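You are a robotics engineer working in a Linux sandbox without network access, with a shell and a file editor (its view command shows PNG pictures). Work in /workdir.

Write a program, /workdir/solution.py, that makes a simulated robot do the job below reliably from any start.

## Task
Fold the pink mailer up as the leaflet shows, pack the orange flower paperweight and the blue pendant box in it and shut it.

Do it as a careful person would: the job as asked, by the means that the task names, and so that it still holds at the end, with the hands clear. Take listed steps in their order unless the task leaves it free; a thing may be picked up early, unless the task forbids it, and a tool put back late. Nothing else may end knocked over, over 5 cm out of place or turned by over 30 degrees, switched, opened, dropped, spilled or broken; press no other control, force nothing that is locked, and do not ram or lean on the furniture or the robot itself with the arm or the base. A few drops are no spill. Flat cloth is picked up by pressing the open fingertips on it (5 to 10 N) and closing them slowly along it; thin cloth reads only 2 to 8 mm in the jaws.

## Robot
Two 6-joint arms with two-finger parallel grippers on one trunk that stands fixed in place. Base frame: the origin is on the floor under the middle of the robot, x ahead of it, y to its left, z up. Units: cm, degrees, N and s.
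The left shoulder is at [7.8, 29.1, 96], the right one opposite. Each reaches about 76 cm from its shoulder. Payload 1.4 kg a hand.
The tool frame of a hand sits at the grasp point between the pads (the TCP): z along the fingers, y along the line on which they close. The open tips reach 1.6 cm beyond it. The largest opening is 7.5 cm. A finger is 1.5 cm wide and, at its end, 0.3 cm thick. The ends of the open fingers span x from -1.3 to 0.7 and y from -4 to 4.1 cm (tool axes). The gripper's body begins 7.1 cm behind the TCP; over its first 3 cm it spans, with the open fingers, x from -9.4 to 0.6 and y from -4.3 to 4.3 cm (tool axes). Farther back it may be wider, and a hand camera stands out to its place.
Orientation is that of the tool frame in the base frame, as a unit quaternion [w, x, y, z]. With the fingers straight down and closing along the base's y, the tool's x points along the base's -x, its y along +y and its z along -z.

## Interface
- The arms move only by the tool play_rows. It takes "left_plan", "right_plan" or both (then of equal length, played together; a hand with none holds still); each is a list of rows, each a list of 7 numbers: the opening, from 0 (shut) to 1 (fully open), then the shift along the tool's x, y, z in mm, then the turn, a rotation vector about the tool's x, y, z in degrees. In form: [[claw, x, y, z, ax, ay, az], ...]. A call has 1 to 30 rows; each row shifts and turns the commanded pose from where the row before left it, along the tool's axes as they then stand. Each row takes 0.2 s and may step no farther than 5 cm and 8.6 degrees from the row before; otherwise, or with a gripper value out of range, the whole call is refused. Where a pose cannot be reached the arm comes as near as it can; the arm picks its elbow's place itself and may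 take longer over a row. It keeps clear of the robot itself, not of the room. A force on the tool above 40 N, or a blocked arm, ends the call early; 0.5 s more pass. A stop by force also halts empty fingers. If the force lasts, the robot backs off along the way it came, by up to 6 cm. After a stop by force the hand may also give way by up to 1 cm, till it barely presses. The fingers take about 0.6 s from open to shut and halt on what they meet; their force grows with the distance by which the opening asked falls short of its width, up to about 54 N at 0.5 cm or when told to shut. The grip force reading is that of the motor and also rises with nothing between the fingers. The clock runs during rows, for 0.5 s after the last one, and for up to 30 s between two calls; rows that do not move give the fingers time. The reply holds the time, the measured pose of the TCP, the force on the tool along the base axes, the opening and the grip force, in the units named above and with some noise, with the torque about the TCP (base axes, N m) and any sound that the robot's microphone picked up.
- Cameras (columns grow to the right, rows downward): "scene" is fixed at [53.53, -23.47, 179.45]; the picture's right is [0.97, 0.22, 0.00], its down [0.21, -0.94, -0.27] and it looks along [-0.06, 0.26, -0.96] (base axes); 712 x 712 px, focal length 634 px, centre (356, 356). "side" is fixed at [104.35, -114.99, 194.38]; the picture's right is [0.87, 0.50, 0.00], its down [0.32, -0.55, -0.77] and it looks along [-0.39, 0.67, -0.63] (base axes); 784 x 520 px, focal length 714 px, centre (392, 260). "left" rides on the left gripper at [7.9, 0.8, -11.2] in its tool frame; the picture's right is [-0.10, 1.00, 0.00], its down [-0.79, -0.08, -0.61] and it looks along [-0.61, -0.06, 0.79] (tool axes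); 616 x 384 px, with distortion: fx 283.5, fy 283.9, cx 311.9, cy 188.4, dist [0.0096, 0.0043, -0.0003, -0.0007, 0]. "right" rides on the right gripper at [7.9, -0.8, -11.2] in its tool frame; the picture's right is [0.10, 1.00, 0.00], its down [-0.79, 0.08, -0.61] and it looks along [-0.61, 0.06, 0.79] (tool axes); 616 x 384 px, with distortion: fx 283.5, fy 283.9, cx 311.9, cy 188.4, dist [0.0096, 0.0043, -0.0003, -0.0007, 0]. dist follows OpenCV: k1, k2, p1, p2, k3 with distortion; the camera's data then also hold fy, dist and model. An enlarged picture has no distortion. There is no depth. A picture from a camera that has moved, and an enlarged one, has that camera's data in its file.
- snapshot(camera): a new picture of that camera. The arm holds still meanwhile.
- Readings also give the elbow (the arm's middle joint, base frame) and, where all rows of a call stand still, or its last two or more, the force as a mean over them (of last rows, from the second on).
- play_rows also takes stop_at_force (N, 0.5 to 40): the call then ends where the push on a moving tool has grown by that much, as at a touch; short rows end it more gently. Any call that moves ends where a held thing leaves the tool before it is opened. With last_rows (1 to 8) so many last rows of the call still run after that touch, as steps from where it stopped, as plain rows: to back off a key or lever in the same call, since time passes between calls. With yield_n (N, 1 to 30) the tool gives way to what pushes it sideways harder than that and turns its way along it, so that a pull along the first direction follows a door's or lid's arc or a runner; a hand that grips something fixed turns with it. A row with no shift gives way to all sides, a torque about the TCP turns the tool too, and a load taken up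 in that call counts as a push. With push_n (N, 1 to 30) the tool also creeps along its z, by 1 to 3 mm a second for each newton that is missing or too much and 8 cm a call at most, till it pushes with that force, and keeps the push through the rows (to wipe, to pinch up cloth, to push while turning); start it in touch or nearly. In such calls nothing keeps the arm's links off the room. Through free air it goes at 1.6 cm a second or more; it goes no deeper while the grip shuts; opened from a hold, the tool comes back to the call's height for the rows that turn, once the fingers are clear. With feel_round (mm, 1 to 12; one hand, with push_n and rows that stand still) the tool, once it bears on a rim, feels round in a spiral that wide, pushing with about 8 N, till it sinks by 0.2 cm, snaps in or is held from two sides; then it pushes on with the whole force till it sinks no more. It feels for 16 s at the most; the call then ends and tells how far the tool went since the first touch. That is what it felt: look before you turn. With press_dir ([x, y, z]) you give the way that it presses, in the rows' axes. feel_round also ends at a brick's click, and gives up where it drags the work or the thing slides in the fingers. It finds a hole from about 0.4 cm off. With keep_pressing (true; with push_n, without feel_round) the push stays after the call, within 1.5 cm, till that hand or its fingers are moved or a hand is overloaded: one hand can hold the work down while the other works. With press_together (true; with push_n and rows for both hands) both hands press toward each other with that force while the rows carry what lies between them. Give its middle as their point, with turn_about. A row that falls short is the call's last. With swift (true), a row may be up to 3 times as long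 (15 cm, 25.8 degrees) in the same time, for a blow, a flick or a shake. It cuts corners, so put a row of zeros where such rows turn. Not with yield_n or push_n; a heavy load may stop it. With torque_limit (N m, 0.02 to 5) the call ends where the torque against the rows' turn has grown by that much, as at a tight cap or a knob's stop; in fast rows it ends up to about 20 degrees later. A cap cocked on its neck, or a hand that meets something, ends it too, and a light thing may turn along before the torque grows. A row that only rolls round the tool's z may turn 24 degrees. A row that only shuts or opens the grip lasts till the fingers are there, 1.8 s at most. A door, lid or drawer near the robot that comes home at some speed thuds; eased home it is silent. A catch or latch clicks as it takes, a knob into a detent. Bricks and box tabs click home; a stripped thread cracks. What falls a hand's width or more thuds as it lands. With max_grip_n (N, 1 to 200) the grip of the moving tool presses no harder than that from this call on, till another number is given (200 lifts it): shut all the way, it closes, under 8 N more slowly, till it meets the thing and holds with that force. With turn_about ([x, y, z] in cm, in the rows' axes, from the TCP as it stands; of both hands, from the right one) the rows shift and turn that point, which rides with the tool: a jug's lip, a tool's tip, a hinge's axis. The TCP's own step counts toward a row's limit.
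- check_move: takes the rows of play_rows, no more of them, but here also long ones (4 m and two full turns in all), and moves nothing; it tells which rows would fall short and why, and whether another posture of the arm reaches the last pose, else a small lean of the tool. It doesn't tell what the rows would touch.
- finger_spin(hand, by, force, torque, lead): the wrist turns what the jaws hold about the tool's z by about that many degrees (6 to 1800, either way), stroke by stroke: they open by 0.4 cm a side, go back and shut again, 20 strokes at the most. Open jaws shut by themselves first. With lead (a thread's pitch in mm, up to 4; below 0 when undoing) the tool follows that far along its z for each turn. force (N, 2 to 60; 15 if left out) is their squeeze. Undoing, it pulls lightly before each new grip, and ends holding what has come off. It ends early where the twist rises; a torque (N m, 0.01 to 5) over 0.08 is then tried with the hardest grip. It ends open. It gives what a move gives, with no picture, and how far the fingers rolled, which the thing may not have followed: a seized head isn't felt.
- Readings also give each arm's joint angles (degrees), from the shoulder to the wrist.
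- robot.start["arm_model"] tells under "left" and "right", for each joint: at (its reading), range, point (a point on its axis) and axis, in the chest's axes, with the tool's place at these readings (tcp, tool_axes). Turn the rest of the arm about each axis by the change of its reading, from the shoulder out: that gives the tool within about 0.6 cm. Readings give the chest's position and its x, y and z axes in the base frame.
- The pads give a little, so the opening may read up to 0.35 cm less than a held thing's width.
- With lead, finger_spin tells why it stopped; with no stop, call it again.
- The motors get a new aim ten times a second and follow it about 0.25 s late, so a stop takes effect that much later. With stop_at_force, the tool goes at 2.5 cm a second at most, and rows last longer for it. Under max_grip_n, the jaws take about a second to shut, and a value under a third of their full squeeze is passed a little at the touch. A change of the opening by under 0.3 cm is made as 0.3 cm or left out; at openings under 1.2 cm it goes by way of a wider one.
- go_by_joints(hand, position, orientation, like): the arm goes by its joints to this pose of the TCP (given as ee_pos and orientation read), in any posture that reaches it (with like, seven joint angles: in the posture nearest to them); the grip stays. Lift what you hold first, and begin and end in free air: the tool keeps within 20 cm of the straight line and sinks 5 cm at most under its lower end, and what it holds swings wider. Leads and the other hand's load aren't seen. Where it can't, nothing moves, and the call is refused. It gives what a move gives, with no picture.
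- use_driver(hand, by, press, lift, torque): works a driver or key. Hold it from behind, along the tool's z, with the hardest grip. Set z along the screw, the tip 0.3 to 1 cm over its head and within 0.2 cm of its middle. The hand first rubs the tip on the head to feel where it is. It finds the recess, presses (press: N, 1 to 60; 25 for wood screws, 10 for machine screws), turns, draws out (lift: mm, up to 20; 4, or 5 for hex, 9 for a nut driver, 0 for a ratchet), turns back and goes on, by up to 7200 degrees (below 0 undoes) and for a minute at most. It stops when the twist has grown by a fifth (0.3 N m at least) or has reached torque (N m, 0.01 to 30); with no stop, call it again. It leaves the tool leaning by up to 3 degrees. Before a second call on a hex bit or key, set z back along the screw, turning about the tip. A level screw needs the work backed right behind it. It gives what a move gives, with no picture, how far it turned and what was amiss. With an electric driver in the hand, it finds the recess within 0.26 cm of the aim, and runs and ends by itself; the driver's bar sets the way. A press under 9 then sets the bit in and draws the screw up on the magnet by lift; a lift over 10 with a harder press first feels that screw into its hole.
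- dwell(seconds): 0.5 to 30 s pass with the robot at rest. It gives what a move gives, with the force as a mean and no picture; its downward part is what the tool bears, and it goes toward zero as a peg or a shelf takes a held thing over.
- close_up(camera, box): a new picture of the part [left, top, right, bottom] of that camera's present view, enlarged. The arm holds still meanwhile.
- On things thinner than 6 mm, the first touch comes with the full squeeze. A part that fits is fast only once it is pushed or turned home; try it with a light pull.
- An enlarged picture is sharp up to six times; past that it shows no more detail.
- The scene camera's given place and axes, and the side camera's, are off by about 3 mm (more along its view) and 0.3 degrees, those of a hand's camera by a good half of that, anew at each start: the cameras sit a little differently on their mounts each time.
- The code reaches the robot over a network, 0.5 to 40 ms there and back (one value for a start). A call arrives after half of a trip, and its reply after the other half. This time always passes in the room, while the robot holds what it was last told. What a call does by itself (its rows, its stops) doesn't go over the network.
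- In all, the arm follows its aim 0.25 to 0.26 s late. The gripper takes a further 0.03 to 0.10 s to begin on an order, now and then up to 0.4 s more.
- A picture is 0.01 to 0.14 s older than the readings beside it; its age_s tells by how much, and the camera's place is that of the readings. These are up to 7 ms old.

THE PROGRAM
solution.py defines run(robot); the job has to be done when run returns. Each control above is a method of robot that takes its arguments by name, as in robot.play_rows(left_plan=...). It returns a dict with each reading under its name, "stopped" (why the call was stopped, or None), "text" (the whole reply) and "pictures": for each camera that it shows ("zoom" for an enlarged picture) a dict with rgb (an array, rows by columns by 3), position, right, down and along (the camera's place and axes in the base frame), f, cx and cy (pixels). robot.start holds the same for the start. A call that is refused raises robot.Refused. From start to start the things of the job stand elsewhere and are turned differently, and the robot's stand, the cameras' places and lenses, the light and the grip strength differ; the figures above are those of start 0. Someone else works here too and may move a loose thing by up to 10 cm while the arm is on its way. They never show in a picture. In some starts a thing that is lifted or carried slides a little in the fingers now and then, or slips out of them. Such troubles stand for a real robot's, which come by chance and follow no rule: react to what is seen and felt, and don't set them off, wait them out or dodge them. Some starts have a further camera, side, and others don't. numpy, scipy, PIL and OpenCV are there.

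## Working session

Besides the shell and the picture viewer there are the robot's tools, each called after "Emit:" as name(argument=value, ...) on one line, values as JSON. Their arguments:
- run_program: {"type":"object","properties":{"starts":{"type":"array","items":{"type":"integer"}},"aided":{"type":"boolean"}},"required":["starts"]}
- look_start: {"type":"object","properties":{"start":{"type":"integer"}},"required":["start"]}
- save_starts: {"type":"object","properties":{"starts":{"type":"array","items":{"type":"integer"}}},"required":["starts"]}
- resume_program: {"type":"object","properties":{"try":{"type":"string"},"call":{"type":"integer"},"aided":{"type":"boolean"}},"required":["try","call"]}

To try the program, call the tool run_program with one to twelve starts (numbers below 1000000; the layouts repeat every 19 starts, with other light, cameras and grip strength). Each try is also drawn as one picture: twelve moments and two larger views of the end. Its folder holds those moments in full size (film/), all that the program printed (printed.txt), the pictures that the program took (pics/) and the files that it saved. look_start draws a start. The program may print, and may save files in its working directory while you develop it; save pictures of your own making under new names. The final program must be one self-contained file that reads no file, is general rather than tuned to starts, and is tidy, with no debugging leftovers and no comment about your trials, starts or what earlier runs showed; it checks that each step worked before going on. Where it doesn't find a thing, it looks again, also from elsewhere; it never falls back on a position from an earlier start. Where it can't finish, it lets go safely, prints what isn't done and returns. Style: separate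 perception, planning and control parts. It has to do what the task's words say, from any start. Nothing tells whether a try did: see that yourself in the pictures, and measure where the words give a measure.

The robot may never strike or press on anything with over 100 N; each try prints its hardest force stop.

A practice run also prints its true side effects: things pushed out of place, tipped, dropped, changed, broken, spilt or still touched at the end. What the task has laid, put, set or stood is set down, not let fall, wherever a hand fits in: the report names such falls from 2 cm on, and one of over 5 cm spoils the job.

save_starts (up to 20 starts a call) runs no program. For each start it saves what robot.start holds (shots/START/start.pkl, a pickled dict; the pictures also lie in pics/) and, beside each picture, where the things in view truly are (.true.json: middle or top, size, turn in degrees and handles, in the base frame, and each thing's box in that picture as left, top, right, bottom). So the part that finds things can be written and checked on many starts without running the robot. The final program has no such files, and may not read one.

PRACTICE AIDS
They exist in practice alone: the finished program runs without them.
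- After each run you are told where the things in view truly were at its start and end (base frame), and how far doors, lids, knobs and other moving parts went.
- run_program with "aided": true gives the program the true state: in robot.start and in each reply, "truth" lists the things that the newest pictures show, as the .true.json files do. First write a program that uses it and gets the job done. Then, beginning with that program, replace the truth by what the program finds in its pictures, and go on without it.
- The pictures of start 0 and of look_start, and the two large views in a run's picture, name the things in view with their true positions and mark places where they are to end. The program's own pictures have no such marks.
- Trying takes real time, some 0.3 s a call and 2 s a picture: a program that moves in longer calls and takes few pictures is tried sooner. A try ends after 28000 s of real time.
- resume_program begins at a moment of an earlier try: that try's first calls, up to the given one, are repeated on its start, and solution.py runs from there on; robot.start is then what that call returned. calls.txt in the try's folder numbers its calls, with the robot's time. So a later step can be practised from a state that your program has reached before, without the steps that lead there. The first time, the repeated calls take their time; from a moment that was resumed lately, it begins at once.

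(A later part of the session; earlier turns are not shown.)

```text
truly, parts that move: pink mailer back wall turns from 90 (shut) to 0 (open) degrees: -0 at the start, -0.1 to 91.5 on the way, 89.5 at the end; pink mailer lid turns from 90 (shut) to 0 (open) degrees: -0 at the start, -1.5 to 67.2 on the way, 25.8 at the end; pink mailer right lid wing turns from 90 (shut) to 0 (open) degrees: 0 at the start, 0 to 154.9 on the way, 92.4 at the end; pink mailer right back ear turns from 90 (shut) to 0 (open) degrees: 0 at the start, 0 to 149.4 on the way, 89.5 at the end; pink mailer left lid wing turns from 90 (shut) to 0 (open) degrees: 0 at the start, 0 to 152.5 on the way, 90.8 at the end; pink mailer tuck flap turns from 90 (shut) to 0 (open) degrees: -0 at the start, -0.3 to 150.2 on the way, 86.4 at the end; pink mailer left back ear turns from 90 (shut) to 0 (open) degrees: 0 at the start, 0 to 151.9 on the way, 89.4 at the end; pink mailer right outer wall turns from 90 (shut) to 0 (open) degrees: -0 at the start, -0.1 to 90.6 on the way, 89.6 at the end
]
TEXT 1005 ['head pan, tilt: [12.5, 64.4]']
TEXT 1006 ['head pan, tilt: [12.5, 64.4]']
TEXT 1007 ['head pan, tilt: [12.5, 64.4]']
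TEXT 1008 ['head pan, tilt: [12.5, 64.4]']
LOOK [ 49.98  13.88 -84.53] FW=92 BW=91 L=35 TF=52 RFE=88 RBE=87 ROW=90 RWT=72 RIW=97 RLW=95 LFE=88 LBE=88 LOW=90 LWT=79 LIW=111 LLW=91 cpu 7.0
TRUE [ 50.4  14.  -84. ] FW=91 BW=91 L=36 TF=50 RFE=90 RBE=89 ROW=90 RWT=79 RIW=100 RLW=92 LFE=90 LBE=90 LOW=90 LWT=81 LIW=98 LLW=91 | err [-0.42 -0.12 -0.53] RWT=-7 RIW=-3 LIW=13
MARK 1013  stage 8 t 0 real 3842
STEP shut the lid call 1013
  plan left 0
TEXT 1014 ['head pan, tilt: [12.5, 64.4]']
   in_place [-0.01  0.02 -0.09] 0.80 193
TEXT 1016 ['head pan, tilt: [12.5, 64.4]']
TEXT 1017 ['head pan, tilt: [12.5, 64.4]']
TEXT 1018 ['head pan, tilt: [12.5, 64.4]']
TEXT 1019 ['head pan, tilt: [12.5, 64.4]']
TEXT 1020 ['head pan, tilt: [12.5, 64.4]']
TEXT 1021 ['head pan, tilt: [12.5, 64.4]']
TEXT 1022 ['head pan, tilt: [12.5, 64.4]']
TEXT 1023 ['head pan, tilt: [12.5, 64.4]']
TEXT 1024 ['head pan, tilt: [12.5, 64.4]']
TEXT 1025 ['head pan, tilt: [12.5, 64.4]']
TEXT 1026 ['head pan, tilt: [12.5, 64.4]', 'stopped in row 1 (left hand): the held thing left the tool; the commanded pose is now the measured one']
TEXT 1027 ['head pan, tilt: [12.5, 64.4]']
TEXT 1028 ['head pan, tilt: [12.5, 64.4]']
TEXT 1029 ['head pan, tilt: [12.5, 64.4]']
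TEXT 1030 ['head pan, tilt: [12.5, 64.4]']
TEXT 1031 ['head pan, tilt: [12.5, 64.4]']
TEXT 1032 ['head pan, tilt: [12.5, 64.4]']
TEXT 1033 ['head pan, tilt: [12.5, 64.4]']
TEXT 1034 ['head pan, tilt: [12.5, 64.4]']
TEXT 1035 ['head pan, tilt: [12.5, 64.4]']
TEXT 1036 ['head pan, tilt: [12.5, 64.4]']
TEXT 1037 ['head pan, tilt: [12.5, 64.4]']
TEXT 1038 ['head pan, tilt: [12.5, 64.4]']
TEXT 1039 ['head pan, tilt: [12.5, 64.4]']
TEXT 1040 ['head pan, tilt: [12.5, 64.4]']
TEXT 1041 ['head pan, tilt: [12.5, 64.4]']
TEXT 1042 ['head pan, tilt: [12.5, 64.4]']
TEXT 1043 ['head pan, tilt: [12.5, 64.4]']
TEXT 1044 ['head pan, tilt: [12.5, 64.4]']
LOOK [ 39.46  13.3  -84.08] FW=75 BW=9 L=107 TF=5 RFE=90 RBE=104 ROW=96 RWT=92 RIW=96 RLW=95 LFE=72 LBE=100 LOW=76 LWT=79 LIW=110 LLW=90 cpu 88.5
TRUE [ 34.7  13.  -85. ] FW=90 BW=90 L=26 TF=86 RFE=90 RBE=90 ROW=90 RWT=79 RIW=100 RLW=92 LFE=89 LBE=89 LOW=90 LWT=81 LIW=98 LLW=91 | err [4.76 0.3  0.92] FW=-15 BW=-81 L=81 TF=-82 RBE=14 ROW=6 RWT=13 RIW=-4 LFE=-17 LBE=11 LOW=-14 LIW=12
MARK 1049  stage 8 t 0 real 4009
STUCK the tuck flap sticks out

start 54: the program ran to its end; ended at 1525 s after 773 calls; force stops 0; side effects: none; picture: runs/094_start54/film.png
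truly, at the start (base frame, cm): pink mailer middle [27.0, 10.5, 74.1], turned -46.0 degrees; orange flower paperweight middle [55.2, -23.0, 76.2], turned -17.0 degrees; pink mailer inside top [27.3, 10.7, 74.3], turned -46.0 degrees; blue pendant box middle [58.3, -13.0, 76.1], turned -12.0 degrees; pink mailer back wall middle [32.6, 15.9, 74.1], turned to -0.0 degrees (shut 90.0, open 0.0); pink mailer lid middle [38.1, 21.2, 74.1], turned to -0.0 degrees (shut 90.0, open 0.0); pink mailer left back ear middle [25.0, 23.5, 74.1], turned to 0.0 degrees (shut 90.0, open 0.0); pink mailer right back ear middle [40.0, 8.1, 74.1], turned to 0.0 degrees (shut 90.0, open 0.0); pink mailer left outer wall middle [19.0, 18.7, 74.1], turned to -0.0 degrees (shut 90.0, open 0.0); pink mailer left lid wing middle [31.4, 28.2, 74.1], turned to 0.0 degrees (shut 90.0, open 0.0); pink mailer front wall middle [21.4, 5.0, 74.1], turned to 0.0 degrees (shut 90.0, open 0.0); pink mailer right outer wall middle [35.0, 2.2, 74.1], turned to -0.0 degrees (shut 90.0, open 0.0); pink mailer right lid wing middle [44.8, 14.4, 74.1], turned to 0.0 degrees (shut 90.0, open 0.0); pink mailer left wall top middle [16.9, 20.8, 74.1], turned to -0.0 degrees (shut 90.0, open 0.0); pink mailer right wall top middle [37.1, 0.1, 74.1], turned to -0.0 degrees (shut 90.0, open 0.0); pink mailer left front ear middle [14.0, 12.8, 74.1], turned to -0.0 degrees (shut 90.0, open 0.0)
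truly, at the end (base frame, cm): pink mailer middle [45.6, 5.7, 74.1], turned -83.0 degrees; orange flower paperweight middle [46.2, 1.8, 75.4], turned 43.0 degrees; pink mailer inside top [46.0, 5.7, 74.3], turned -83.0 degrees; blue pendant box middle [45.1, 9.1, 75.3], turned -84.0 degrees; pink mailer left wall top middle [44.6, 14.1, 79.5], turned to 83.2 degrees (shut 90.0, open 0.0); pink mailer left front ear middle [41.6, 13.7, 76.7], turned to 89.4 degrees (shut 90.0, open 0.0); pink mailer left outer wall middle [44.5, 14.4, 76.8], turned to 89.5 degrees (shut 90.0, open 0.0); pink mailer left lid wing middle [44.7, 13.3, 77.3], turned to 88.8 degrees (shut 90.0, open 0.0); pink mailer left inner wall middle [44.6, 13.7, 77.0], turned to 95.9 degrees (shut 90.0, open 0.0); pink mailer left back ear middle [47.4, 14.5, 76.6], turned to 89.4 degrees (shut 90.0, open 0.0); pink mailer lid middle [45.7, 5.7, 79.2], turned to 91.3 degrees (shut 90.0, open 0.0); pink mailer front wall middle [40.5, 5.0, 76.8], turned to 89.3 degrees (shut 90.0, open 0.0); pink mailer tuck flap middle [40.8, 5.1, 76.7], turned to 88.2 degrees (shut 90.0, open 0.0); pink mailer right wall top middle [46.6, -2.8, 79.5], turned to 81.5 degrees (shut 90.0, open 0.0); pink mailer right front ear middle [43.7, -3.2, 76.7], turned to 89.4 degrees (shut 90.0, open 0.0); purple gift board middle [57.0, -17.3, 74.5], turned -17.0 degrees
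truly, parts that move: pink mailer back wall turns from 90 (shut) to 0 (open) degrees: -0 at the start, -0.2 to 91.5 on the way, 91.2 at the end; pink mailer lid turns from 90 (shut) to 0 (open) degrees: -0 at the start, -3.6 to 91.5 on the way, 91.3 at the end; pink mailer left back ear turns from 90 (shut) to 0 (open) degrees: 0 at the start, 0 to 153.1 on the way, 89.4 at the end; pink mailer right back ear turns from 90 (shut) to 0 (open) degrees: 0 at the start, 0 to 148.8 on the way, 89.4 at the end; pink mailer left outer wall turns from 90 (shut) to 0 (open) degrees: -0 at the start, -0.2 to 90.6 on the way, 89.5 at the end; pink mailer left lid wing turns from 90 (shut) to 0 (open) degrees: 0 at the start, -1.4 to 149.6 on the way, 88.8 at the end; pink mailer front wall turns from 90 (shut) to 0 (open) degrees: 0 at the start, 0 to 152.8 on the way, 89.3 at the end; pink mailer right outer wall turns from 90 (shut) to 0 (open) degrees: -0 at the start, -0.1 to 90.5 on the way, 89.5 at the end
RIW=98 LFE=89 LBE=89 LOW=90 LWT=83 LIW=96 LLW=89 | err [-0.83  0.26  0.34] RFE=-4 RWT=7 LBE=-5 LIW=10
MARK 654  stage 7 t 0 real 2231
  plan right 23
   in_place [ 0.    0.03 -0.16] 0.94 154
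LOOK [ 44.02   6.3  -80.06] FW=92 BW=91 L=-2 RFE=88 RBE=89 ROW=90 RWT=89 RIW=99 RLW=63 LFE=88 LBE=84 LOW=89 LWT=85 LIW=106 LLW=89 cpu 3.8
TRUE [ 44.9   6.1 -81. ] FW=91 BW=90 L=-1 RFE=90 RBE=89 ROW=90 RWT=81 RIW=98 RLW=62 LFE=89 LBE=89 LOW=90 LWT=83 LIW=96 LLW=89 | err [-0.88  0.2   0.94] RWT=7 LBE=-5 LIW=10
MARK 677  stage 7 t 0 real 2348
STEP fold in the right lid wing call 677
  plan right 8
   in_place [-0.01  0.03  0.02] 0.93 123
LOOK [ 44.12   6.24 -79.75] FW=92 BW=92 L=-1 RFE=85 RBE=89 ROW=90 RWT=89 RIW=99 RLW=91 LFE=88 LBE=84 LOW=89 LWT=85 LIW=106 LLW=89 cpu 3.9
TRUE [ 45.   6. -80.] FW=91 BW=91 RFE=90 RBE=89 ROW=90 RWT=82 RIW=98 RLW=90 LFE=90 LBE=89 LOW=90 LWT=83 LIW=96 LLW=89 | err [-0.88  0.24  0.25] RFE=-4 RWT=7 LBE=-5 LIW=10
MARK 702  stage 7 t 0 real 2450
STAGE tuck the lid in
STEP bend the tuck flap call 702
  plan right 22
   in_place [ 0.01  0.02 -0.15] 0.95 191
LOOK [ 44.14   6.27 -80.12] FW=91 BW=91 L=-2 TF=44 RFE=85 RBE=89 ROW=90 RWT=89 RIW=99 RLW=91 LFE=87 LBE=84 LOW=89 LWT=85 LIW=106 LLW=88 cpu 1.9
TRUE [ 45.   6. -81.] FW=91 BW=90 TF=44 RFE=90 RBE=89 ROW=90 RWT=82 RIW=98 RLW=90 LFE=89 LBE=89 LOW=90 LWT=83 LIW=96 LLW=87 | err [-0.86  0.27  0.88] RFE=-4 RWT=7 LBE=-5 LIW=10
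MARK 726  stage 8 t 0 real 2561
STEP fold in the tuck flap call 726
  plan left 12
   in_place [-0.    0.   -0.08] 0.97 295
TEXT 736 ['stopped in row 22 (left hand): the held thing left the tool; the commanded pose is now the measured one']
LOOK [ 44.09   6.05 -84.76] FW=91 BW=91 L=24 TF=80 RFE=88 RBE=89 ROW=91 RWT=89 RIW=99 RLW=91 LFE=87 LBE=84 LOW=90 LWT=85 LIW=106 LLW=89 cpu 13.2
TRUE [ 44.9   5.8 -85. ] FW=91 BW=91 L=25 TF=78 RFE=89 RBE=89 ROW=90 RWT=82 RIW=98 RLW=90 LFE=89 LBE=89 LOW=90 LWT=83 LIW=96 LLW=88 | err [-0.81  0.25  0.24] RWT=8 LBE=-5 LIW=10
MARK 746  stage 8 t 0 real 2645
STEP shut the lid call 746
  plan left 0
   in_place [-0.    0.02 -0.08] 0.94 137
LOOK [ 44.74   5.92 -82.57] FW=90 BW=91 L=93 TF=83 RFE=88 RBE=89 ROW=90 RWT=89 RIW=99 RLW=73 LFE=88 LBE=84 LOW=90 LWT=85 LIW=106 LLW=62 cpu 15.5
TRUE [ 45.6   5.7 -83. ] FW=89 BW=91 L=91 TF=88 RFE=89 RBE=89 ROW=90 RWT=82 RIW=98 RLW=90 LFE=89 LBE=89 LOW=90 LWT=83 LIW=96 LLW=89 | err [-0.86  0.22  0.43] TF=-5 RWT=8 RLW=-17 LBE=-5 LIW=11 LLW=-26
MARK 773  stage 8 t 0 real 2728

start 55: the program ran to its end; ended at 1584 s after 720 calls; force stops 1, the hardest at 51 N; side effects: pm box left inner is still touched; picture: runs/094_start55/film.png
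truly, at the start (base frame, cm): pink mailer middle [38.3, 10.7, 74.1], turned -7.0 degrees; orange flower paperweight middle [60.4, -5.4, 76.2], turned 138.0 degrees; pink mailer inside top [38.4, 11.1, 74.3], turned -7.0 degrees; blue pendant box middle [53.4, -13.3, 76.1], turned 143.0 degrees; pink mailer left back ear middle [28.6, 19.6, 74.1], turned to 0.0 degrees (shut 90.0, open 0.0); pink mailer left outer wall middle [26.9, 12.1, 74.1], turned to -0.0 degrees (shut 90.0, open 0.0); pink mailer left wall top middle [24.0, 12.5, 74.1], turned to -0.0 degrees (shut 90.0, open 0.0); pink mailer left inner wall middle [21.1, 12.8, 74.1], turned to -0.0 degrees (shut 90.0, open 0.0); pink mailer back wall middle [39.3, 18.5, 74.1], turned to -0.0 degrees (shut 90.0, open 0.0); pink mailer left lid wing middle [30.6, 27.3, 74.1], turned to 0.0 degrees (shut 90.0, open 0.0); pink mailer left front ear middle [26.8, 4.4, 74.1], turned to -0.0 degrees (shut 90.0, open 0.0); pink mailer lid middle [40.2, 26.1, 74.1], turned to -0.0 degrees (shut 90.0, open 0.0); pink mailer front wall middle [37.4, 3.0, 74.1], turned to 0.0 degrees (shut 90.0, open 0.0); pink mailer tuck flap middle [41.0, 33.3, 74.1], turned to -0.0 degrees (shut 90.0, open 0.0); pink mailer right back ear middle [49.9, 17.1, 74.1], turned to 0.0 degrees (shut 90.0, open 0.0); pink mailer right outer wall middle [49.8, 9.4, 74.1], turned to -0.0 degrees (shut 90.0, open 0.0)
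truly, at the end (base frame, cm): pink mailer middle [33.9, 1.9, 76.3], turned -32.0 degrees; orange flower paperweight middle [60.4, -5.4, 76.2], turned 138.0 degrees; pink mailer inside top [34.2, 2.3, 76.2], turned -32.0 degrees; blue pendant box middle [53.4, -13.3, 76.1], turned 143.0 degrees; pink mailer left lid wing middle [33.8, 19.8, 74.4], turned to -0.3 degrees (shut 90.0, open 0.0); pink mailer left back ear middle [28.7, 13.7, 74.3], turned to 0.1 degrees (shut 90.0, open 0.0); pink mailer left inner wall middle [19.5, 11.4, 76.9], turned to 18.3 degrees (shut 90.0, open 0.0); pink mailer tuck flap middle [45.8, 20.8, 74.5], turned to 0.1 degrees (shut 90.0, open 0.0); mailer leaflet middle [57.9, 38.9, 87.3], turned -49.0 degrees; pink mailer left wall top middle [21.7, 9.6, 76.3], turned to -1.1 degrees (shut 90.0, open 0.0); pink mailer lid middle [41.9, 14.6, 74.4], turned to -1.5 degrees (shut 90.0, open 0.0); pink mailer left front ear middle [26.1, 4.8, 79.9], turned to 97.9 degrees (shut 90.0, open 0.0); pink mailer left outer wall middle [24.2, 8.0, 76.3], turned to -0.0 degrees (shut 90.0, open 0.0); pink mailer right front ear middle [39.8, -3.9, 79.9], turned to 100.2 degrees (shut 90.0, open 0.0); pink mailer back wall middle [37.9, 8.2, 74.3], turned to 25.7 degrees (shut 90.0, open 0.0); pink mailer front wall middle [31.9, -1.3, 80.8], turned to 86.6 degrees (shut 90.0, open 0.0)
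truly, parts that move: pink mailer left back ear turns from 90 (shut) to 0 (open) degrees: 0 at the start, 0 to 0.1 on the way, 0.1 at the end; pink mailer left outer wall turns from 90 (shut) to 0 (open) degrees: -0 at the start, -0.1 to 2.6 on the way, -0 at the end; pink mailer left wall top turns from 90 (shut) to 0 (open) degrees: -0 at the start, -1.3 to 0.4 on the way, -1.1 at the end; pink mailer left inner wall turns from 90 (shut) to 0 (open) degrees: -0 at the start, -0 to 45.8 on the way, 18.3 at the end; pink mailer back wall turns from 90 (shut) to 0 (open) degrees: -0 at the start, -0.2 to 61.5 on the way, 25.7 at the end; pink mailer left lid wing turns from 90 (shut) to 0 (open) degrees: 0 at the start, -0.4 to 0 on the way, -0.3 at the end; pink mailer left front ear turns from 90 (shut) to 0 (open) degrees: -0 at the start, -76.5 to 163.6 on the way, 97.9 at the end; pink mailer lid turns from 90 (shut) to 0 (open) degrees: -0 at the start, -1.6 to 0.5 on the way, -1.5 at the end
 -32.33]
   plan_move (array([ 31.72,  13.21, -32.33]), 'left', np.float64(0.1), [array([ 3.  , -5.42,  3.29])]) cpu 0.4
LOOK [ 31.91  13.44 -32.16] FW=87 BW=20 L=3 TF=-3 RFE=102 RBE=89 ROW=-1 RWT=-4 RIW=28 LFE=98 LOW=-2 LWT=3 LIW=20 LLW=3 cpu 2.1
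TRUE [ 32.   13.2 -32. ] FW=84 BW=26 L=-1 RFE=100 RBE=89 RIW=22 LFE=98 LWT=-1 LIW=18 | err [-0.09  0.24 -0.16] BW=-6 L=5 TF=-3 RWT=-5 RIW=6 LWT=4 LLW=3
MARK 676  stage 4 t 0 real 2763
Trying to fold in the left back ear: the arms can't get at it
LOOK [ 31.91  13.44 -32.11] FW=87 BW=20 L=3 TF=-3 RFE=102 RBE=89 ROW=-1 RWT=-4 RIW=28 LFE=98 LBE=1 LOW=-2 LWT=3 LIW=20 LLW=3 cpu 2.7
TRUE [ 32.   13.2 -32. ] FW=84 BW=26 L=-1 RFE=100 RBE=89 RIW=22 LFE=98 LWT=-1 LIW=18 | err [-0.09  0.24 -0.11] BW=-6 L=5 RWT=-4 RIW=6 LWT=4 LLW=3
MARK 680  stage 4 t 0 real 2771
STEP fold in the left back ear call 680
   find_place [ 34.53   4.39 -33.58] cpu 59.9
  move to [ 34.53   4.39 -33.58]
   plan_move (array([ 34.53,   4.39, -33.58]), 'right', np.float64(0.1), [array([ 3.  , -5.34,  3.29])]) cpu 0.3
LOOK [ 33.56   1.75 -32.31] FW=73 BW=2 L=-1 RFE=35 RBE=89 ROW=14 RIW=4 LFE=4 LOW=2 LWT=3 LIW=24 cpu 14.0
TRUE [ 33.9   1.9 -32. ] FW=87 BW=26 L=-2 RFE=100 RBE=89 RIW=22 LFE=98 LWT=-1 LIW=18 | err [-0.34 -0.15 -0.31] FW=-14 BW=-24 RFE=-66 ROW=14 RIW=-18 LFE=-93 LWT=4 LIW=6
MARK 695  stage 4 t 0 real 2901
   plan_move (array([ 34.53,   4.39, -33.58]), 'right', np.float64(0.6), [array([ 3.  , -6.07,  3.16])]) cpu 0.4
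Trying to fold in the left back ear: the right hand missed the card
LOOK [ 33.57   1.78 -32.3 ] FW=73 RFE=22 RBE=89 ROW=6 RWT=-3 RIW=21 LFE=10 LOW=2 LWT=4 LIW=22 cpu 16.1
TRUE [ 33.9   1.9 -32. ] FW=87 BW=26 L=-2 RFE=100 RBE=89 RIW=22 LFE=98 LWT=-1 LIW=18 | err [-0.33 -0.12 -0.3 ] FW=-13 BW=-25 RFE=-78 ROW=5 RWT=-3 LFE=-88 LWT=6 LIW=4
MARK 708  stage 4 t 0 real 2949
STEP fold in the left front ear call 708
   find_place [ 33  11 -82] cpu 1.3
  move to [ 33  11 -82]
   plan_move (array([ 31.5 ,   7.55, -56.65]), 'right', np.float64(0.7), [array([ 3.  , -6.06,  3.16])]) cpu 0.3
Trying to fold in the left front ear: the right hand missed the card
LOOK [ 33.56   1.79 -32.33] FW=70 RFE=32 RBE=89 ROW=15 RWT=-4 RIW=4 LFE=16 LOW=2 LWT=5 LIW=21 cpu 9.3
TRUE [ 33.9   1.9 -32. ] FW=87 BW=26 L=-2 RFE=100 RBE=89 RIW=22 LFE=98 LWT=-1 LIW=18 | err [-0.34 -0.11 -0.33] FW=-16 BW=-25 RFE=-68 ROW=15 RWT=-4 RIW=-18 LFE=-82 LWT=6 LIW=3
MARK 720  stage 4 t 0 real 2987
STUCK failed to fold in the left front ear

start 56: the program ran to its end; ended at 1115 s after 575 calls; force stops 1, the hardest at 40 N; side effects: none; picture: runs/094_start56/film.png
truly, at the start (base frame, cm): pink mailer middle [46.5, 23.8, 74.1], turned -114.0 degrees; orange flower paperweight middle [49.0, -13.9, 76.2], turned -143.0 degrees; pink mailer inside top [46.9, 23.6, 74.3], turned -114.0 degrees; blue pendant box middle [55.3, -22.3, 76.1], turned -138.0 degrees; pink mailer right front ear middle [35.2, 17.1, 74.1], turned to -0.0 degrees (shut 90.0, open 0.0); pink mailer front wall middle [39.4, 26.9, 74.1], turned to 0.0 degrees (shut 90.0, open 0.0); pink mailer right outer wall middle [41.8, 13.3, 74.1], turned to -0.0 degrees (shut 90.0, open 0.0); pink mailer right wall top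 middle [40.6, 10.5, 74.1], turned to -0.0 degrees (shut 90.0, open 0.0); pink mailer right inner wall middle [39.4, 7.9, 74.1], turned to -0.0 degrees (shut 90.0, open 0.0); pink mailer right back ear middle [49.1, 10.8, 74.1], turned to 0.0 degrees (shut 90.0, open 0.0); pink mailer left front ear middle [43.9, 36.7, 74.1], turned to -0.0 degrees (shut 90.0, open 0.0); pink mailer back wall middle [53.7, 20.6, 74.1], turned to -0.0 degrees (shut 90.0, open 0.0); pink mailer left outer wall middle [51.2, 34.3, 74.1], turned to -0.0 degrees (shut 90.0, open 0.0); pink mailer left wall top middle [52.4, 37.0, 74.1], turned to -0.0 degrees (shut 90.0, open 0.0); pink mailer right lid wing middle [56.8, 8.7, 74.1], turned to 0.0 degrees (shut 90.0, open 0.0); pink mailer left back ear middle [57.9, 30.4, 74.1], turned to 0.0 degrees (shut 90.0, open 0.0)
truly, at the end (base frame, cm): pink mailer middle [40.1, 11.9, 74.1], turned -84.0 degrees; orange flower paperweight middle [49.0, -13.9, 76.2], turned -143.0 degrees; pink mailer inside top [40.5, 11.9, 74.3], turned -84.0 degrees; blue pendant box middle [55.3, -22.3, 76.1], turned -138.0 degrees; pink mailer tuck flap middle [45.7, 12.5, 91.7], turned to -0.0 degrees (shut 90.0, open 0.0); pink mailer left lid wing middle [44.3, 22.0, 84.5], turned to 0.5 degrees (shut 90.0, open 0.0); pink mailer left wall top middle [39.2, 20.4, 79.5], turned to 80.6 degrees (shut 90.0, open 0.0); pink mailer lid middle [45.4, 12.5, 84.4], turned to -1.3 degrees (shut 90.0, open 0.0); pink mailer left front ear middle [36.2, 20.0, 76.7], turned to 89.4 degrees (shut 90.0, open 0.0); pink mailer left inner wall middle [39.2, 20.0, 77.0], turned to 98.5 degrees (shut 90.0, open 0.0); pink mailer front wall middle [35.0, 11.3, 76.8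], turned to 89.2 degrees (shut 90.0, open 0.0); pink mailer left outer wall middle [39.1, 20.7, 76.8], turned to 89.5 degrees (shut 90.0, open 0.0); pink mailer left back ear middle [42.1, 20.7, 76.7], turned to 89.4 degrees (shut 90.0, open 0.0); pink mailer right lid wing middle [46.6, 2.9, 84.5], turned to -0.8 degrees (shut 90.0, open 0.0); pink mailer right wall top middle [41.1, 3.4, 79.5], turned to 80.4 degrees (shut 90.0, open 0.0); pink mailer back wall middle [45.3, 12.5, 76.8], turned to 89.5 degrees (shut 90.0, open 0.0)
truly, parts that move: pink mailer right front ear turns from 90 (shut) to 0 (open) degrees: -0 at the start, -30.9 to 152.1 on the way, 89.4 at the end; pink mailer front wall turns from 90 (shut) to 0 (open) degrees: 0 at the start, 0 to 147.5 on the way, 89.2 at the end; pink mailer right outer wall turns from 90 (shut) to 0 (open) degrees: -0 at the start, -0.1 to 90.7 on the way, 89.5 at the end; pink mailer right wall top turns from 90 (shut) to 0 (open) degrees: -0 at the start, -0.3 to 99.1 on the way, 80.4 at the end; pink mailer right inner wall turns from 90 (shut) to 0 (open) degrees: -0 at the start, -0 to 112.9 on the way, 98.7 at the end; pink mailer right back ear turns from 90 (shut) to 0 (open) degrees: 0 at the start, 0 to 148.7 on the way, 89.4 at the end; pink mailer left front ear turns from 90 (shut) to 0 (open) degrees: -0 at the start, -30.9 to 146.1 on the way, 89.4 at the end; pink mailer back wall turns from 90 (shut) to 0 (open) degrees: -0 at the start, -0 to 90.3 on the way, 89.5 at the end
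 FW=88 BW=44 RFE=-14 RIW=19 LFE=-14 LBE=29 LIW=20 | err [0.68 0.18 0.29] 
MARK 310  stage 4 t 0 real 1153
STEP fold in the left front ear call 310
  plan left 7
   in_place [-0.01 -0.01  0.03] 0.91 302
LOOK [ 40.82  12.06 -81.93] FW=86 BW=45 L=-2 TF=1 RFE=-14 RBE=-1 RIW=18 LFE=89 LBE=28 LWT=1 LIW=19 cpu 2.9
TRUE [ 40.2  11.8 -82. ] FW=86 BW=44 RFE=-14 RIW=19 LFE=87 LBE=29 LIW=20 | err [0.62 0.26 0.07] 
MARK 344  stage 4 t 0 real 1256
STEP fold in the right front ear call 344
  plan right 3
   in_place [-0.01 -0.01  0.03] 0.89 331
LOOK [ 40.71  12.13 -82.07] FW=86 BW=45 L=-2 RFE=91 RBE=-1 RIW=19 LFE=89 LBE=29 LWT=1 LIW=19 cpu 2.9
TRUE [ 40.1  11.9 -82. ] FW=86 BW=44 RFE=90 RIW=19 LFE=87 LBE=29 LIW=20 | err [ 0.61  0.23 -0.07] 
MARK 378  stage 4 t 0 real 1348
STEP fold in the right back ear call 378
  plan right 17
   in_place [ 0.   -0.01  0.01] 0.88 307
LOOK [ 40.96  11.94 -82.04] FW=86 BW=43 L=-1 RFE=91 RBE=89 RIW=19 LFE=89 LBE=29 LWT=1 LIW=19 cpu 2.8
TRUE [ 40.3  11.7 -82. ] FW=86 BW=42 RFE=90 RBE=88 RIW=19 LFE=87 LBE=29 LIW=20 | err [ 0.66  0.24 -0.04] 
MARK 409  stage 4 t 0 real 1415
STEP fold in the left back ear call 409
  plan left 6
   in_place [-0.01 -0.01  0.01] 0.87 364
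LOOK [ 40.9   11.93 -82.09] FW=86 BW=43 RFE=91 RBE=89 RIW=19 LFE=89 LBE=93 LWT=1 LIW=19 LLW=1 cpu 2.9
TRUE [ 40.3  11.7 -82. ] FW=86 BW=43 RFE=90 RBE=88 RIW=19 LFE=87 LBE=91 LIW=20 | err [ 0.6   0.23 -0.09] 
MARK 438  stage 4 t 0 real 1510
STAGE roll in the sides
STEP roll in the right side call 438
  plan right 29
   in_place [-0.   -0.01 -0.01] 0.91 297
TEXT 489 ['heard: click']
LOOK [ 40.59  12.25 -83.11] FW=89 BW=91 L=-2 RFE=84 RBE=89 ROW=90 RWT=92 RIW=104 RLW=-1 LFE=88 LBE=92 LWT=2 LIW=19 LLW=1 cpu 13.5
TRUE [ 40.  12. -83.] FW=88 BW=90 L=-1 RFE=89 RBE=89 ROW=90 RWT=80 RIW=99 LFE=87 LBE=91 LOW=1 LIW=20 | err [ 0.59  0.25 -0.11] RFE=-5 RWT=12 RIW=4
MARK 500  stage 5 t 0 real 1721
STEP roll in the left side call 500
  plan left 23
   in_place [-0.01 -0.01  0.01] 0.90 267
TEXT 547 ['heard: click']
LOOK [ 40.72  12.11 -83.47] FW=89 BW=90 L=-1 RFE=79 RBE=89 ROW=90 RWT=91 RIW=104 LFE=81 LBE=32 LOW=90 LWT=95 LIW=94 LLW=1 cpu 15.2
TRUE [ 40.1  11.9 -84. ] FW=89 BW=90 L=-1 RFE=89 RBE=89 ROW=90 RWT=80 RIW=99 LFE=89 LBE=89 LOW=90 LWT=81 LIW=98 | err [0.62 0.21 0.53] RFE=-11 RWT=11 RIW=5 LFE=-8 LBE=-58 LWT=14 LIW=-4
MARK 558  stage 5 t 0 real 1912
STAGE pack the paperweight and the pendant box
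STUCK the orange flower paperweight isn't to be seen

start 62: the program ran to its end; ended at 1730 s after 863 calls; force stops 1, the hardest at 40 N; side effects: none; picture: runs/094_start62/film.png
truly, at the start (base frame, cm): pink mailer middle [34.5, 20.2, 74.2], turned -128.0 degrees; orange flower paperweight middle [35.7, -9.7, 76.2], turned -130.0 degrees; pink mailer inside top [34.8, 19.9, 74.3], turned -128.0 degrees; blue pendant box middle [43.7, -16.5, 76.1], turned -125.0 degrees; pink mailer right outer wall middle [27.5, 11.1, 74.2], turned to -0.0 degrees (shut 90.0, open 0.0); pink mailer right front ear middle [21.9, 16.4, 74.2], turned to -0.0 degrees (shut 90.0, open 0.0); pink mailer front wall middle [28.3, 24.9, 74.2], turned to -0.0 degrees (shut 90.0, open 0.0); pink mailer right wall top middle [25.7, 8.7, 74.2], turned to -0.0 degrees (shut 90.0, open 0.0); pink mailer right inner wall middle [23.9, 6.4, 74.2], turned to -0.0 degrees (shut 90.0, open 0.0); pink mailer right back ear middle [34.0, 7.0, 74.2], turned to -0.0 degrees (shut 90.0, open 0.0); pink mailer back wall middle [40.7, 15.4, 74.2], turned to 0.0 degrees (shut 90.0, open 0.0); pink mailer left front ear middle [35.0, 33.4, 74.2], turned to -0.0 degrees (shut 90.0, open 0.0); pink mailer left outer wall middle [41.5, 29.3, 74.2], turned to 0.0 degrees (shut 90.0, open 0.0); pink mailer right lid wing middle [40.9, 3.1, 74.2], turned to 0.0 degrees (shut 90.0, open 0.0); pink mailer lid middle [46.7, 10.8, 74.1], turned to -0.0 degrees (shut 90.0, open 0.0); pink mailer left back ear middle [47.1, 24.0, 74.1], turned to 0.0 degrees (shut 90.0, open 0.0)
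truly, at the end (base frame, cm): pink mailer middle [42.2, 18.7, 74.1], turned -87.0 degrees; orange flower paperweight middle [42.7, 15.7, 75.4], turned -56.0 degrees; pink mailer inside top [42.6, 18.7, 74.3], turned -87.0 degrees; blue pendant box middle [42.3, 22.1, 75.3], turned -88.0 degrees; pink mailer left wall top middle [41.8, 27.2, 79.5], turned to 86.4 degrees (shut 90.0, open 0.0); pink mailer left front ear middle [38.8, 27.0, 76.7], turned to 89.4 degrees (shut 90.0, open 0.0); pink mailer left lid wing middle [41.9, 26.3, 77.3], turned to 90.8 degrees (shut 90.0, open 0.0); pink mailer left outer wall middle [41.8, 27.5, 76.8], turned to 89.5 degrees (shut 90.0, open 0.0); pink mailer left inner wall middle [41.8, 26.8, 76.9], turned to 92.8 degrees (shut 90.0, open 0.0); pink mailer lid middle [42.2, 18.7, 79.2], turned to 91.4 degrees (shut 90.0, open 0.0); pink mailer front wall middle [37.0, 18.4, 76.8], turned to 89.3 degrees (shut 90.0, open 0.0); pink mailer tuck flap middle [37.3, 18.4, 76.7], turned to 88.1 degrees (shut 90.0, open 0.0); pink mailer left back ear middle [44.6, 27.3, 76.6], turned to 89.4 degrees (shut 90.0, open 0.0); pink mailer back wall middle [47.3, 18.9, 76.8], turned to 91.1 degrees (shut 90.0, open 0.0); pink mailer right wall top middle [42.6, 10.1, 79.5], turned to 81.9 degrees (shut 90.0, open 0.0); pink mailer right lid wing middle [42.6, 11.0, 77.3], turned to 90.3 degrees (shut 90.0, open 0.0)
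truly, parts that move: pink mailer right outer wall turns from 90 (shut) to 0 (open) degrees: -0 at the start, -0.1 to 90.7 on the way, 89.5 at the end; pink mailer right front ear turns from 90 (shut) to 0 (open) degrees: -0 at the start, -73.7 to 159.9 on the way, 89.4 at the end; pink mailer front wall turns from 90 (shut) to 0 (open) degrees: -0 at the start, -0 to 159.4 on the way, 89.3 at the end; pink mailer right wall top turns from 90 (shut) to 0 (open) degrees: -0 at the start, -0.1 to 98.2 on the way, 81.9 at the end; pink mailer right inner wall turns from 90 (shut) to 0 (open) degrees: -0 at the start, -0 to 103.5 on the way, 97.3 at the end; pink mailer right back ear turns from 90 (shut) to 0 (open) degrees: -0 at the start, -0 to 147 on the way, 89.4 at the end; pink mailer back wall turns from 90 (shut) to 0 (open) degrees: 0 at the start, -0.1 to 91.5 on the way, 91.1 at the end; pink mailer left front ear turns from 90 (shut) to 0 (open) degrees: -0 at the start, -73.7 to 150.5 on the way, 89.4 at the end
0.1 ] RFE=7 RWT=-33
MARK 749  stage 7 t 0 real 2565
STEP bend the right lid wing call 749
  plan right 20
   in_place [-0.01  0.02 -0.03] 0.87 118
LOOK [ 40.17  18.92 -83.77] FW=92 BW=91 L=-3 TF=1 RFE=96 RBE=88 ROW=91 RWT=48 RIW=100 RLW=64 LFE=92 LBE=91 LOW=90 LWT=80 LIW=96 LLW=91 cpu 1.7
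TRUE [ 39.8  18.9 -84. ] FW=91 BW=90 L=-1 RFE=90 RBE=89 ROW=90 RWT=82 RIW=97 RLW=63 LFE=89 LBE=89 LOW=90 LWT=83 LIW=96 LLW=91 | err [0.37 0.02 0.23] RFE=7 RWT=-33 RIW=3
MARK 773  stage 7 t 0 real 2681
STEP fold in the right lid wing call 773
  plan right 16
   in_place [-0.    0.02 -0.06] 0.88 122
LOOK [ 40.4   18.98 -84.77] FW=92 BW=92 L=-2 TF=1 RFE=96 RBE=88 ROW=90 RWT=48 RIW=100 RLW=92 LFE=92 LBE=91 LOW=90 LWT=80 LIW=96 LLW=91 cpu 1.8
TRUE [ 40.1  18.9 -85. ] FW=91 BW=90 RFE=90 RBE=89 ROW=90 RWT=82 RIW=97 RLW=90 LFE=89 LBE=89 LOW=90 LWT=87 LIW=92 LLW=91 | err [0.3  0.08 0.23] RFE=7 RWT=-33 RIW=3 LWT=-7 LIW=4
MARK 798  stage 7 t 0 real 2786
STAGE tuck the lid in
STEP bend the tuck flap call 798
  plan right 22
   in_place [-0.    0.02 -0.05] 0.88 148
LOOK [ 40.86  19.17 -86.94] FW=91 BW=91 L=-3 TF=45 RFE=96 RBE=88 ROW=91 RWT=49 RIW=100 RLW=92 LFE=92 LBE=91 LOW=90 LWT=80 LIW=96 LLW=91 cpu 1.7
TRUE [ 40.5  19.1 -87. ] FW=91 BW=90 L=-1 TF=44 RFE=90 RBE=89 ROW=90 RWT=82 RIW=97 RLW=90 LFE=89 LBE=89 LOW=90 LWT=86 LIW=93 LLW=91 | err [0.36 0.07 0.06] RFE=7 RWT=-33 RIW=3 LWT=-6 LIW=3
MARK 820  stage 8 t 0 real 2876
STEP fold in the tuck flap call 820
  plan left 14
   in_place [-0.02 -0.    0.3 ] 0.87 52
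TEXT 830 ['stopped in row 1 (left hand): the held thing left the tool; the commanded pose is now the measured one']
LOOK [ 41.35  18.62 -86.79] FW=92 BW=92 L=33 TF=83 RFE=96 RBE=88 ROW=91 RWT=49 RIW=100 RLW=91 LFE=92 LBE=91 LOW=90 LWT=80 LIW=96 LLW=91 cpu 6.2
TRUE [ 41.   18.5 -87. ] FW=91 BW=91 L=34 TF=80 RFE=90 RBE=89 ROW=90 RWT=82 RIW=97 RLW=90 LFE=89 LBE=89 LOW=90 LWT=86 LIW=93 LLW=91 | err [0.35 0.12 0.21] RFE=7 RWT=-33 RIW=3 LWT=-6 LIW=3
MARK 837  stage 8 t 0 real 2936
STEP shut the lid call 837
  plan left 0
   in_place [ 0.    0.03 -0.01] 0.91 75
LOOK [ 42.52  18.74 -87.27] FW=90 BW=92 L=91 TF=123 RFE=96 RBE=88 ROW=91 RWT=49 RIW=100 RLW=72 LFE=92 LBE=91 LOW=90 LWT=80 LIW=96 LLW=70 cpu 7.6
TRUE [ 42.2  18.7 -87. ] FW=89 BW=91 L=91 TF=88 RFE=89 RBE=89 ROW=90 RWT=82 RIW=97 RLW=90 LFE=89 LBE=89 LOW=90 LWT=86 LIW=93 LLW=91 | err [ 0.32  0.04 -0.27] TF=35 RFE=7 RWT=-33 RIW=3 RLW=-18 LWT=-6 LIW=3 LLW=-21
MARK 863  stage 8 t 0 real 3001

start 64: the program ran to its end; ended at 1448 s after 727 calls; force stops 0; side effects: none; picture: runs/094_start64/film.png
truly, at the start (base frame, cm): pink mailer middle [48.6, 22.3, 74.2], turned -105.0 degrees; orange flower paperweight middle [45.6, -13.9, 76.2], turned -130.0 degrees; pink mailer inside top [49.0, 22.2, 74.3], turned -105.0 degrees; blue pendant box middle [53.6, -20.7, 76.1], turned -125.0 degrees; pink mailer left front ear middle [44.0, 34.6, 74.1], turned to 0.0 degrees (shut 90.0, open 0.0); pink mailer left inner wall middle [53.1, 39.1, 74.2], turned to 0.0 degrees (shut 90.0, open 0.0); pink mailer left wall top middle [52.3, 36.3, 74.2], turned to 0.0 degrees (shut 90.0, open 0.0); pink mailer left outer wall middle [51.6, 33.4, 74.2], turned to 0.0 degrees (shut 90.0, open 0.0);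 pink mailer front wall middle [41.1, 24.3, 74.2], turned to 0.0 degrees (shut 90.0, open 0.0); purple gift board middle [50.2, -17.8, 74.5], turned -130.0 degrees; pink mailer left back ear middle [58.8, 30.7, 74.2], turned to 0.0 degrees (shut 90.0, open 0.0)
truly, at the end (base frame, cm): pink mailer middle [42.9, 13.0, 74.1], turned -87.0 degrees; orange flower paperweight middle [43.2, 9.8, 75.4], turned -75.0 degrees; pink mailer inside top [43.3, 13.0, 74.3], turned -87.0 degrees; blue pendant box middle [43.2, 15.8, 75.3], turned -87.0 degrees; pink mailer left wall top middle [42.5, 21.5, 79.5], turned to 82.6 degrees (shut 90.0, open 0.0); pink mailer left front ear middle [39.5, 21.4, 76.7], turned to 89.4 degrees (shut 90.0, open 0.0); pink mailer left lid wing middle [42.6, 20.7, 77.4], turned to 91.0 degrees (shut 90.0, open 0.0); pink mailer left outer wall middle [42.5, 21.8, 76.8], turned to 89.5 degrees (shut 90.0, open 0.0); pink mailer left inner wall middle [42.5, 21.1, 77.0], turned to 96.6 degrees (shut 90.0, open 0.0); pink mailer left back ear middle [45.4, 21.7, 76.6], turned to 89.5 degrees (shut 90.0, open 0.0); pink mailer lid middle [43.0, 13.0, 79.3], turned to 90.9 degrees (shut 90.0, open 0.0); pink mailer front wall middle [37.8, 12.7, 76.8], turned to 89.3 degrees (shut 90.0, open 0.0); pink mailer tuck flap middle [38.1, 12.8, 76.8], turned to 88.6 degrees (shut 90.0, open 0.0); pink mailer back wall middle [48.0, 13.3, 76.8], turned to 91.1 degrees (shut 90.0, open 0.0); purple gift board middle [50.2, -17.8, 74.5], turned -130.0 degrees; pink mailer right wall top middle [43.4, 4.5, 79.5], turned to 80.8 degrees (shut 90.0, open 0.0)
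truly, parts that move: pink mailer left front ear turns from 90 (shut) to 0 (open) degrees: 0 at the start, -29.4 to 152.2 on the way, 89.4 at the end; pink mailer left inner wall turns from 90 (shut) to 0 (open) degrees: 0 at the start, 0 to 113.7 on the way, 96.6 at the end; pink mailer left wall top turns from 90 (shut) to 0 (open) degrees: 0 at the start, 0 to 98.4 on the way, 82.6 at the end; pink mailer left outer wall turns from 90 (shut) to 0 (open) degrees: 0 at the start, -0.1 to 90.6 on the way, 89.5 at the end; pink mailer front wall turns from 90 (shut) to 0 (open) degrees: 0 at the start, 0 to 147.2 on the way, 89.3 at the end; pink mailer left back ear turns from 90 (shut) to 0 (open) degrees: 0 at the start, 0 to 151.2 on the way, 89.5 at the end; pink mailer right front ear turns from 90 (shut) to 0 (open) degrees: -0 at the start, -29.4 to 147.4 on the way, 89.4 at the end; pink mailer right outer wall turns from 90 (shut) to 0 (open) degrees: -0 at the start, -0.1 to 90.8 on the way, 89.5 at the end
RIW=99 LFE=92 LBE=88 LOW=90 LWT=93 LIW=97 LLW=91 cpu 4.0
TRUE [ 42.8  13.8 -83. ] FW=90 BW=90 RFE=89 RBE=89 ROW=90 RWT=81 RIW=98 LFE=89 LBE=89 LOW=90 LWT=80 LIW=99 LLW=91 | err [-0.27  0.21  0.29] RWT=8 LWT=13
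MARK 613  stage 7 t 0 real 2117
STEP bend the right lid wing call 613
  plan right 16
   in_place [-0.01 -0.   -0.03] 0.93 154
LOOK [ 42.3   13.87 -83.56] FW=91 BW=91 L=-2 RFE=85 RBE=88 ROW=89 RWT=89 RIW=99 RLW=62 LFE=92 LBE=88 LOW=90 LWT=93 LIW=97 LLW=91 cpu 4.7
TRUE [ 42.5  13.7 -84. ] FW=90 BW=90 RFE=89 RBE=89 ROW=90 RWT=81 RIW=98 RLW=62 LFE=89 LBE=89 LOW=90 LWT=80 LIW=99 LLW=91 | err [-0.2   0.17  0.44] RFE=-5 RWT=8 LWT=13
MARK 637  stage 7 t 0 real 2214
STEP fold in the right lid wing call 637
  plan right 17
   in_place [-0.01  0.   -0.06] 0.94 178
LOOK [ 42.07  13.79 -84.01] FW=91 BW=91 L=-1 RFE=84 RBE=88 ROW=89 RWT=89 RIW=99 RLW=90 LFE=92 LBE=88 LOW=90 LWT=93 LIW=97 LLW=91 cpu 4.8
TRUE [ 42.3  13.6 -84. ] FW=90 BW=90 RFE=89 RBE=89 ROW=90 RWT=81 RIW=98 RLW=90 LFE=89 LBE=89 LOW=90 LWT=80 LIW=99 LLW=91 | err [-0.23  0.19 -0.01] RFE=-5 RWT=8 LWT=13
MARK 662  stage 7 t 0 real 2310
STAGE tuck the lid in
STEP bend the tuck flap call 662
  plan right 20
   in_place [-0.   -0.01  0.05] 0.93 188
LOOK [ 42.27  13.84 -84.92] FW=91 BW=90 TF=50 RFE=85 RBE=88 ROW=89 RWT=89 RIW=99 RLW=90 LFE=92 LBE=88 LOW=90 LWT=93 LIW=97 LLW=91 cpu 4.4
TRUE [ 42.5  13.6 -85. ] FW=90 BW=90 TF=50 RFE=89 RBE=89 ROW=90 RWT=81 RIW=98 RLW=90 LFE=89 LBE=89 LOW=90 LWT=82 LIW=97 LLW=91 | err [-0.23  0.24  0.08] RFE=-5 RWT=8 LWT=10
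MARK 685  stage 8 t 0 real 2428
STEP fold in the tuck flap call 685
  plan left 7
   in_place [0.   0.   0.05] 0.95 260
LOOK [ 41.81  13.07 -86.14] FW=91 BW=92 L=28 TF=80 RFE=85 RBE=88 ROW=89 RWT=89 RIW=99 RLW=91 LFE=92 LBE=88 LOW=90 LWT=93 LIW=97 LLW=91 cpu 6.1
TRUE [ 42.   12.9 -86. ] FW=91 BW=91 L=28 TF=78 RFE=89 RBE=89 ROW=90 RWT=81 RIW=98 RLW=90 LFE=89 LBE=89 LOW=90 LWT=82 LIW=97 LLW=91 | err [-0.19  0.17 -0.14] RFE=-5 RWT=9 LWT=10
MARK 701  stage 8 t 0 real 2492
STEP shut the lid call 701
  plan left 0
   in_place [ 0.    0.01 -0.02] 0.90 76
LOOK [ 42.69  13.19 -86.94] FW=90 BW=92 L=92 TF=83 RFE=84 RBE=88 ROW=89 RWT=89 RIW=99 RLW=73 LFE=92 LBE=88 LOW=90 LWT=93 LIW=97 LLW=67 cpu 7.7
TRUE [ 42.9  13.  -87. ] FW=89 BW=91 L=91 TF=89 RFE=89 RBE=89 ROW=90 RWT=81 RIW=98 RLW=90 LFE=89 LBE=90 LOW=90 LWT=83 LIW=97 LLW=91 | err [-0.21  0.19  0.06] TF=-5 RFE=-5 RWT=8 RLW=-17 LWT=10 LLW=-24
MARK 727  stage 8 t 0 real 2567
```

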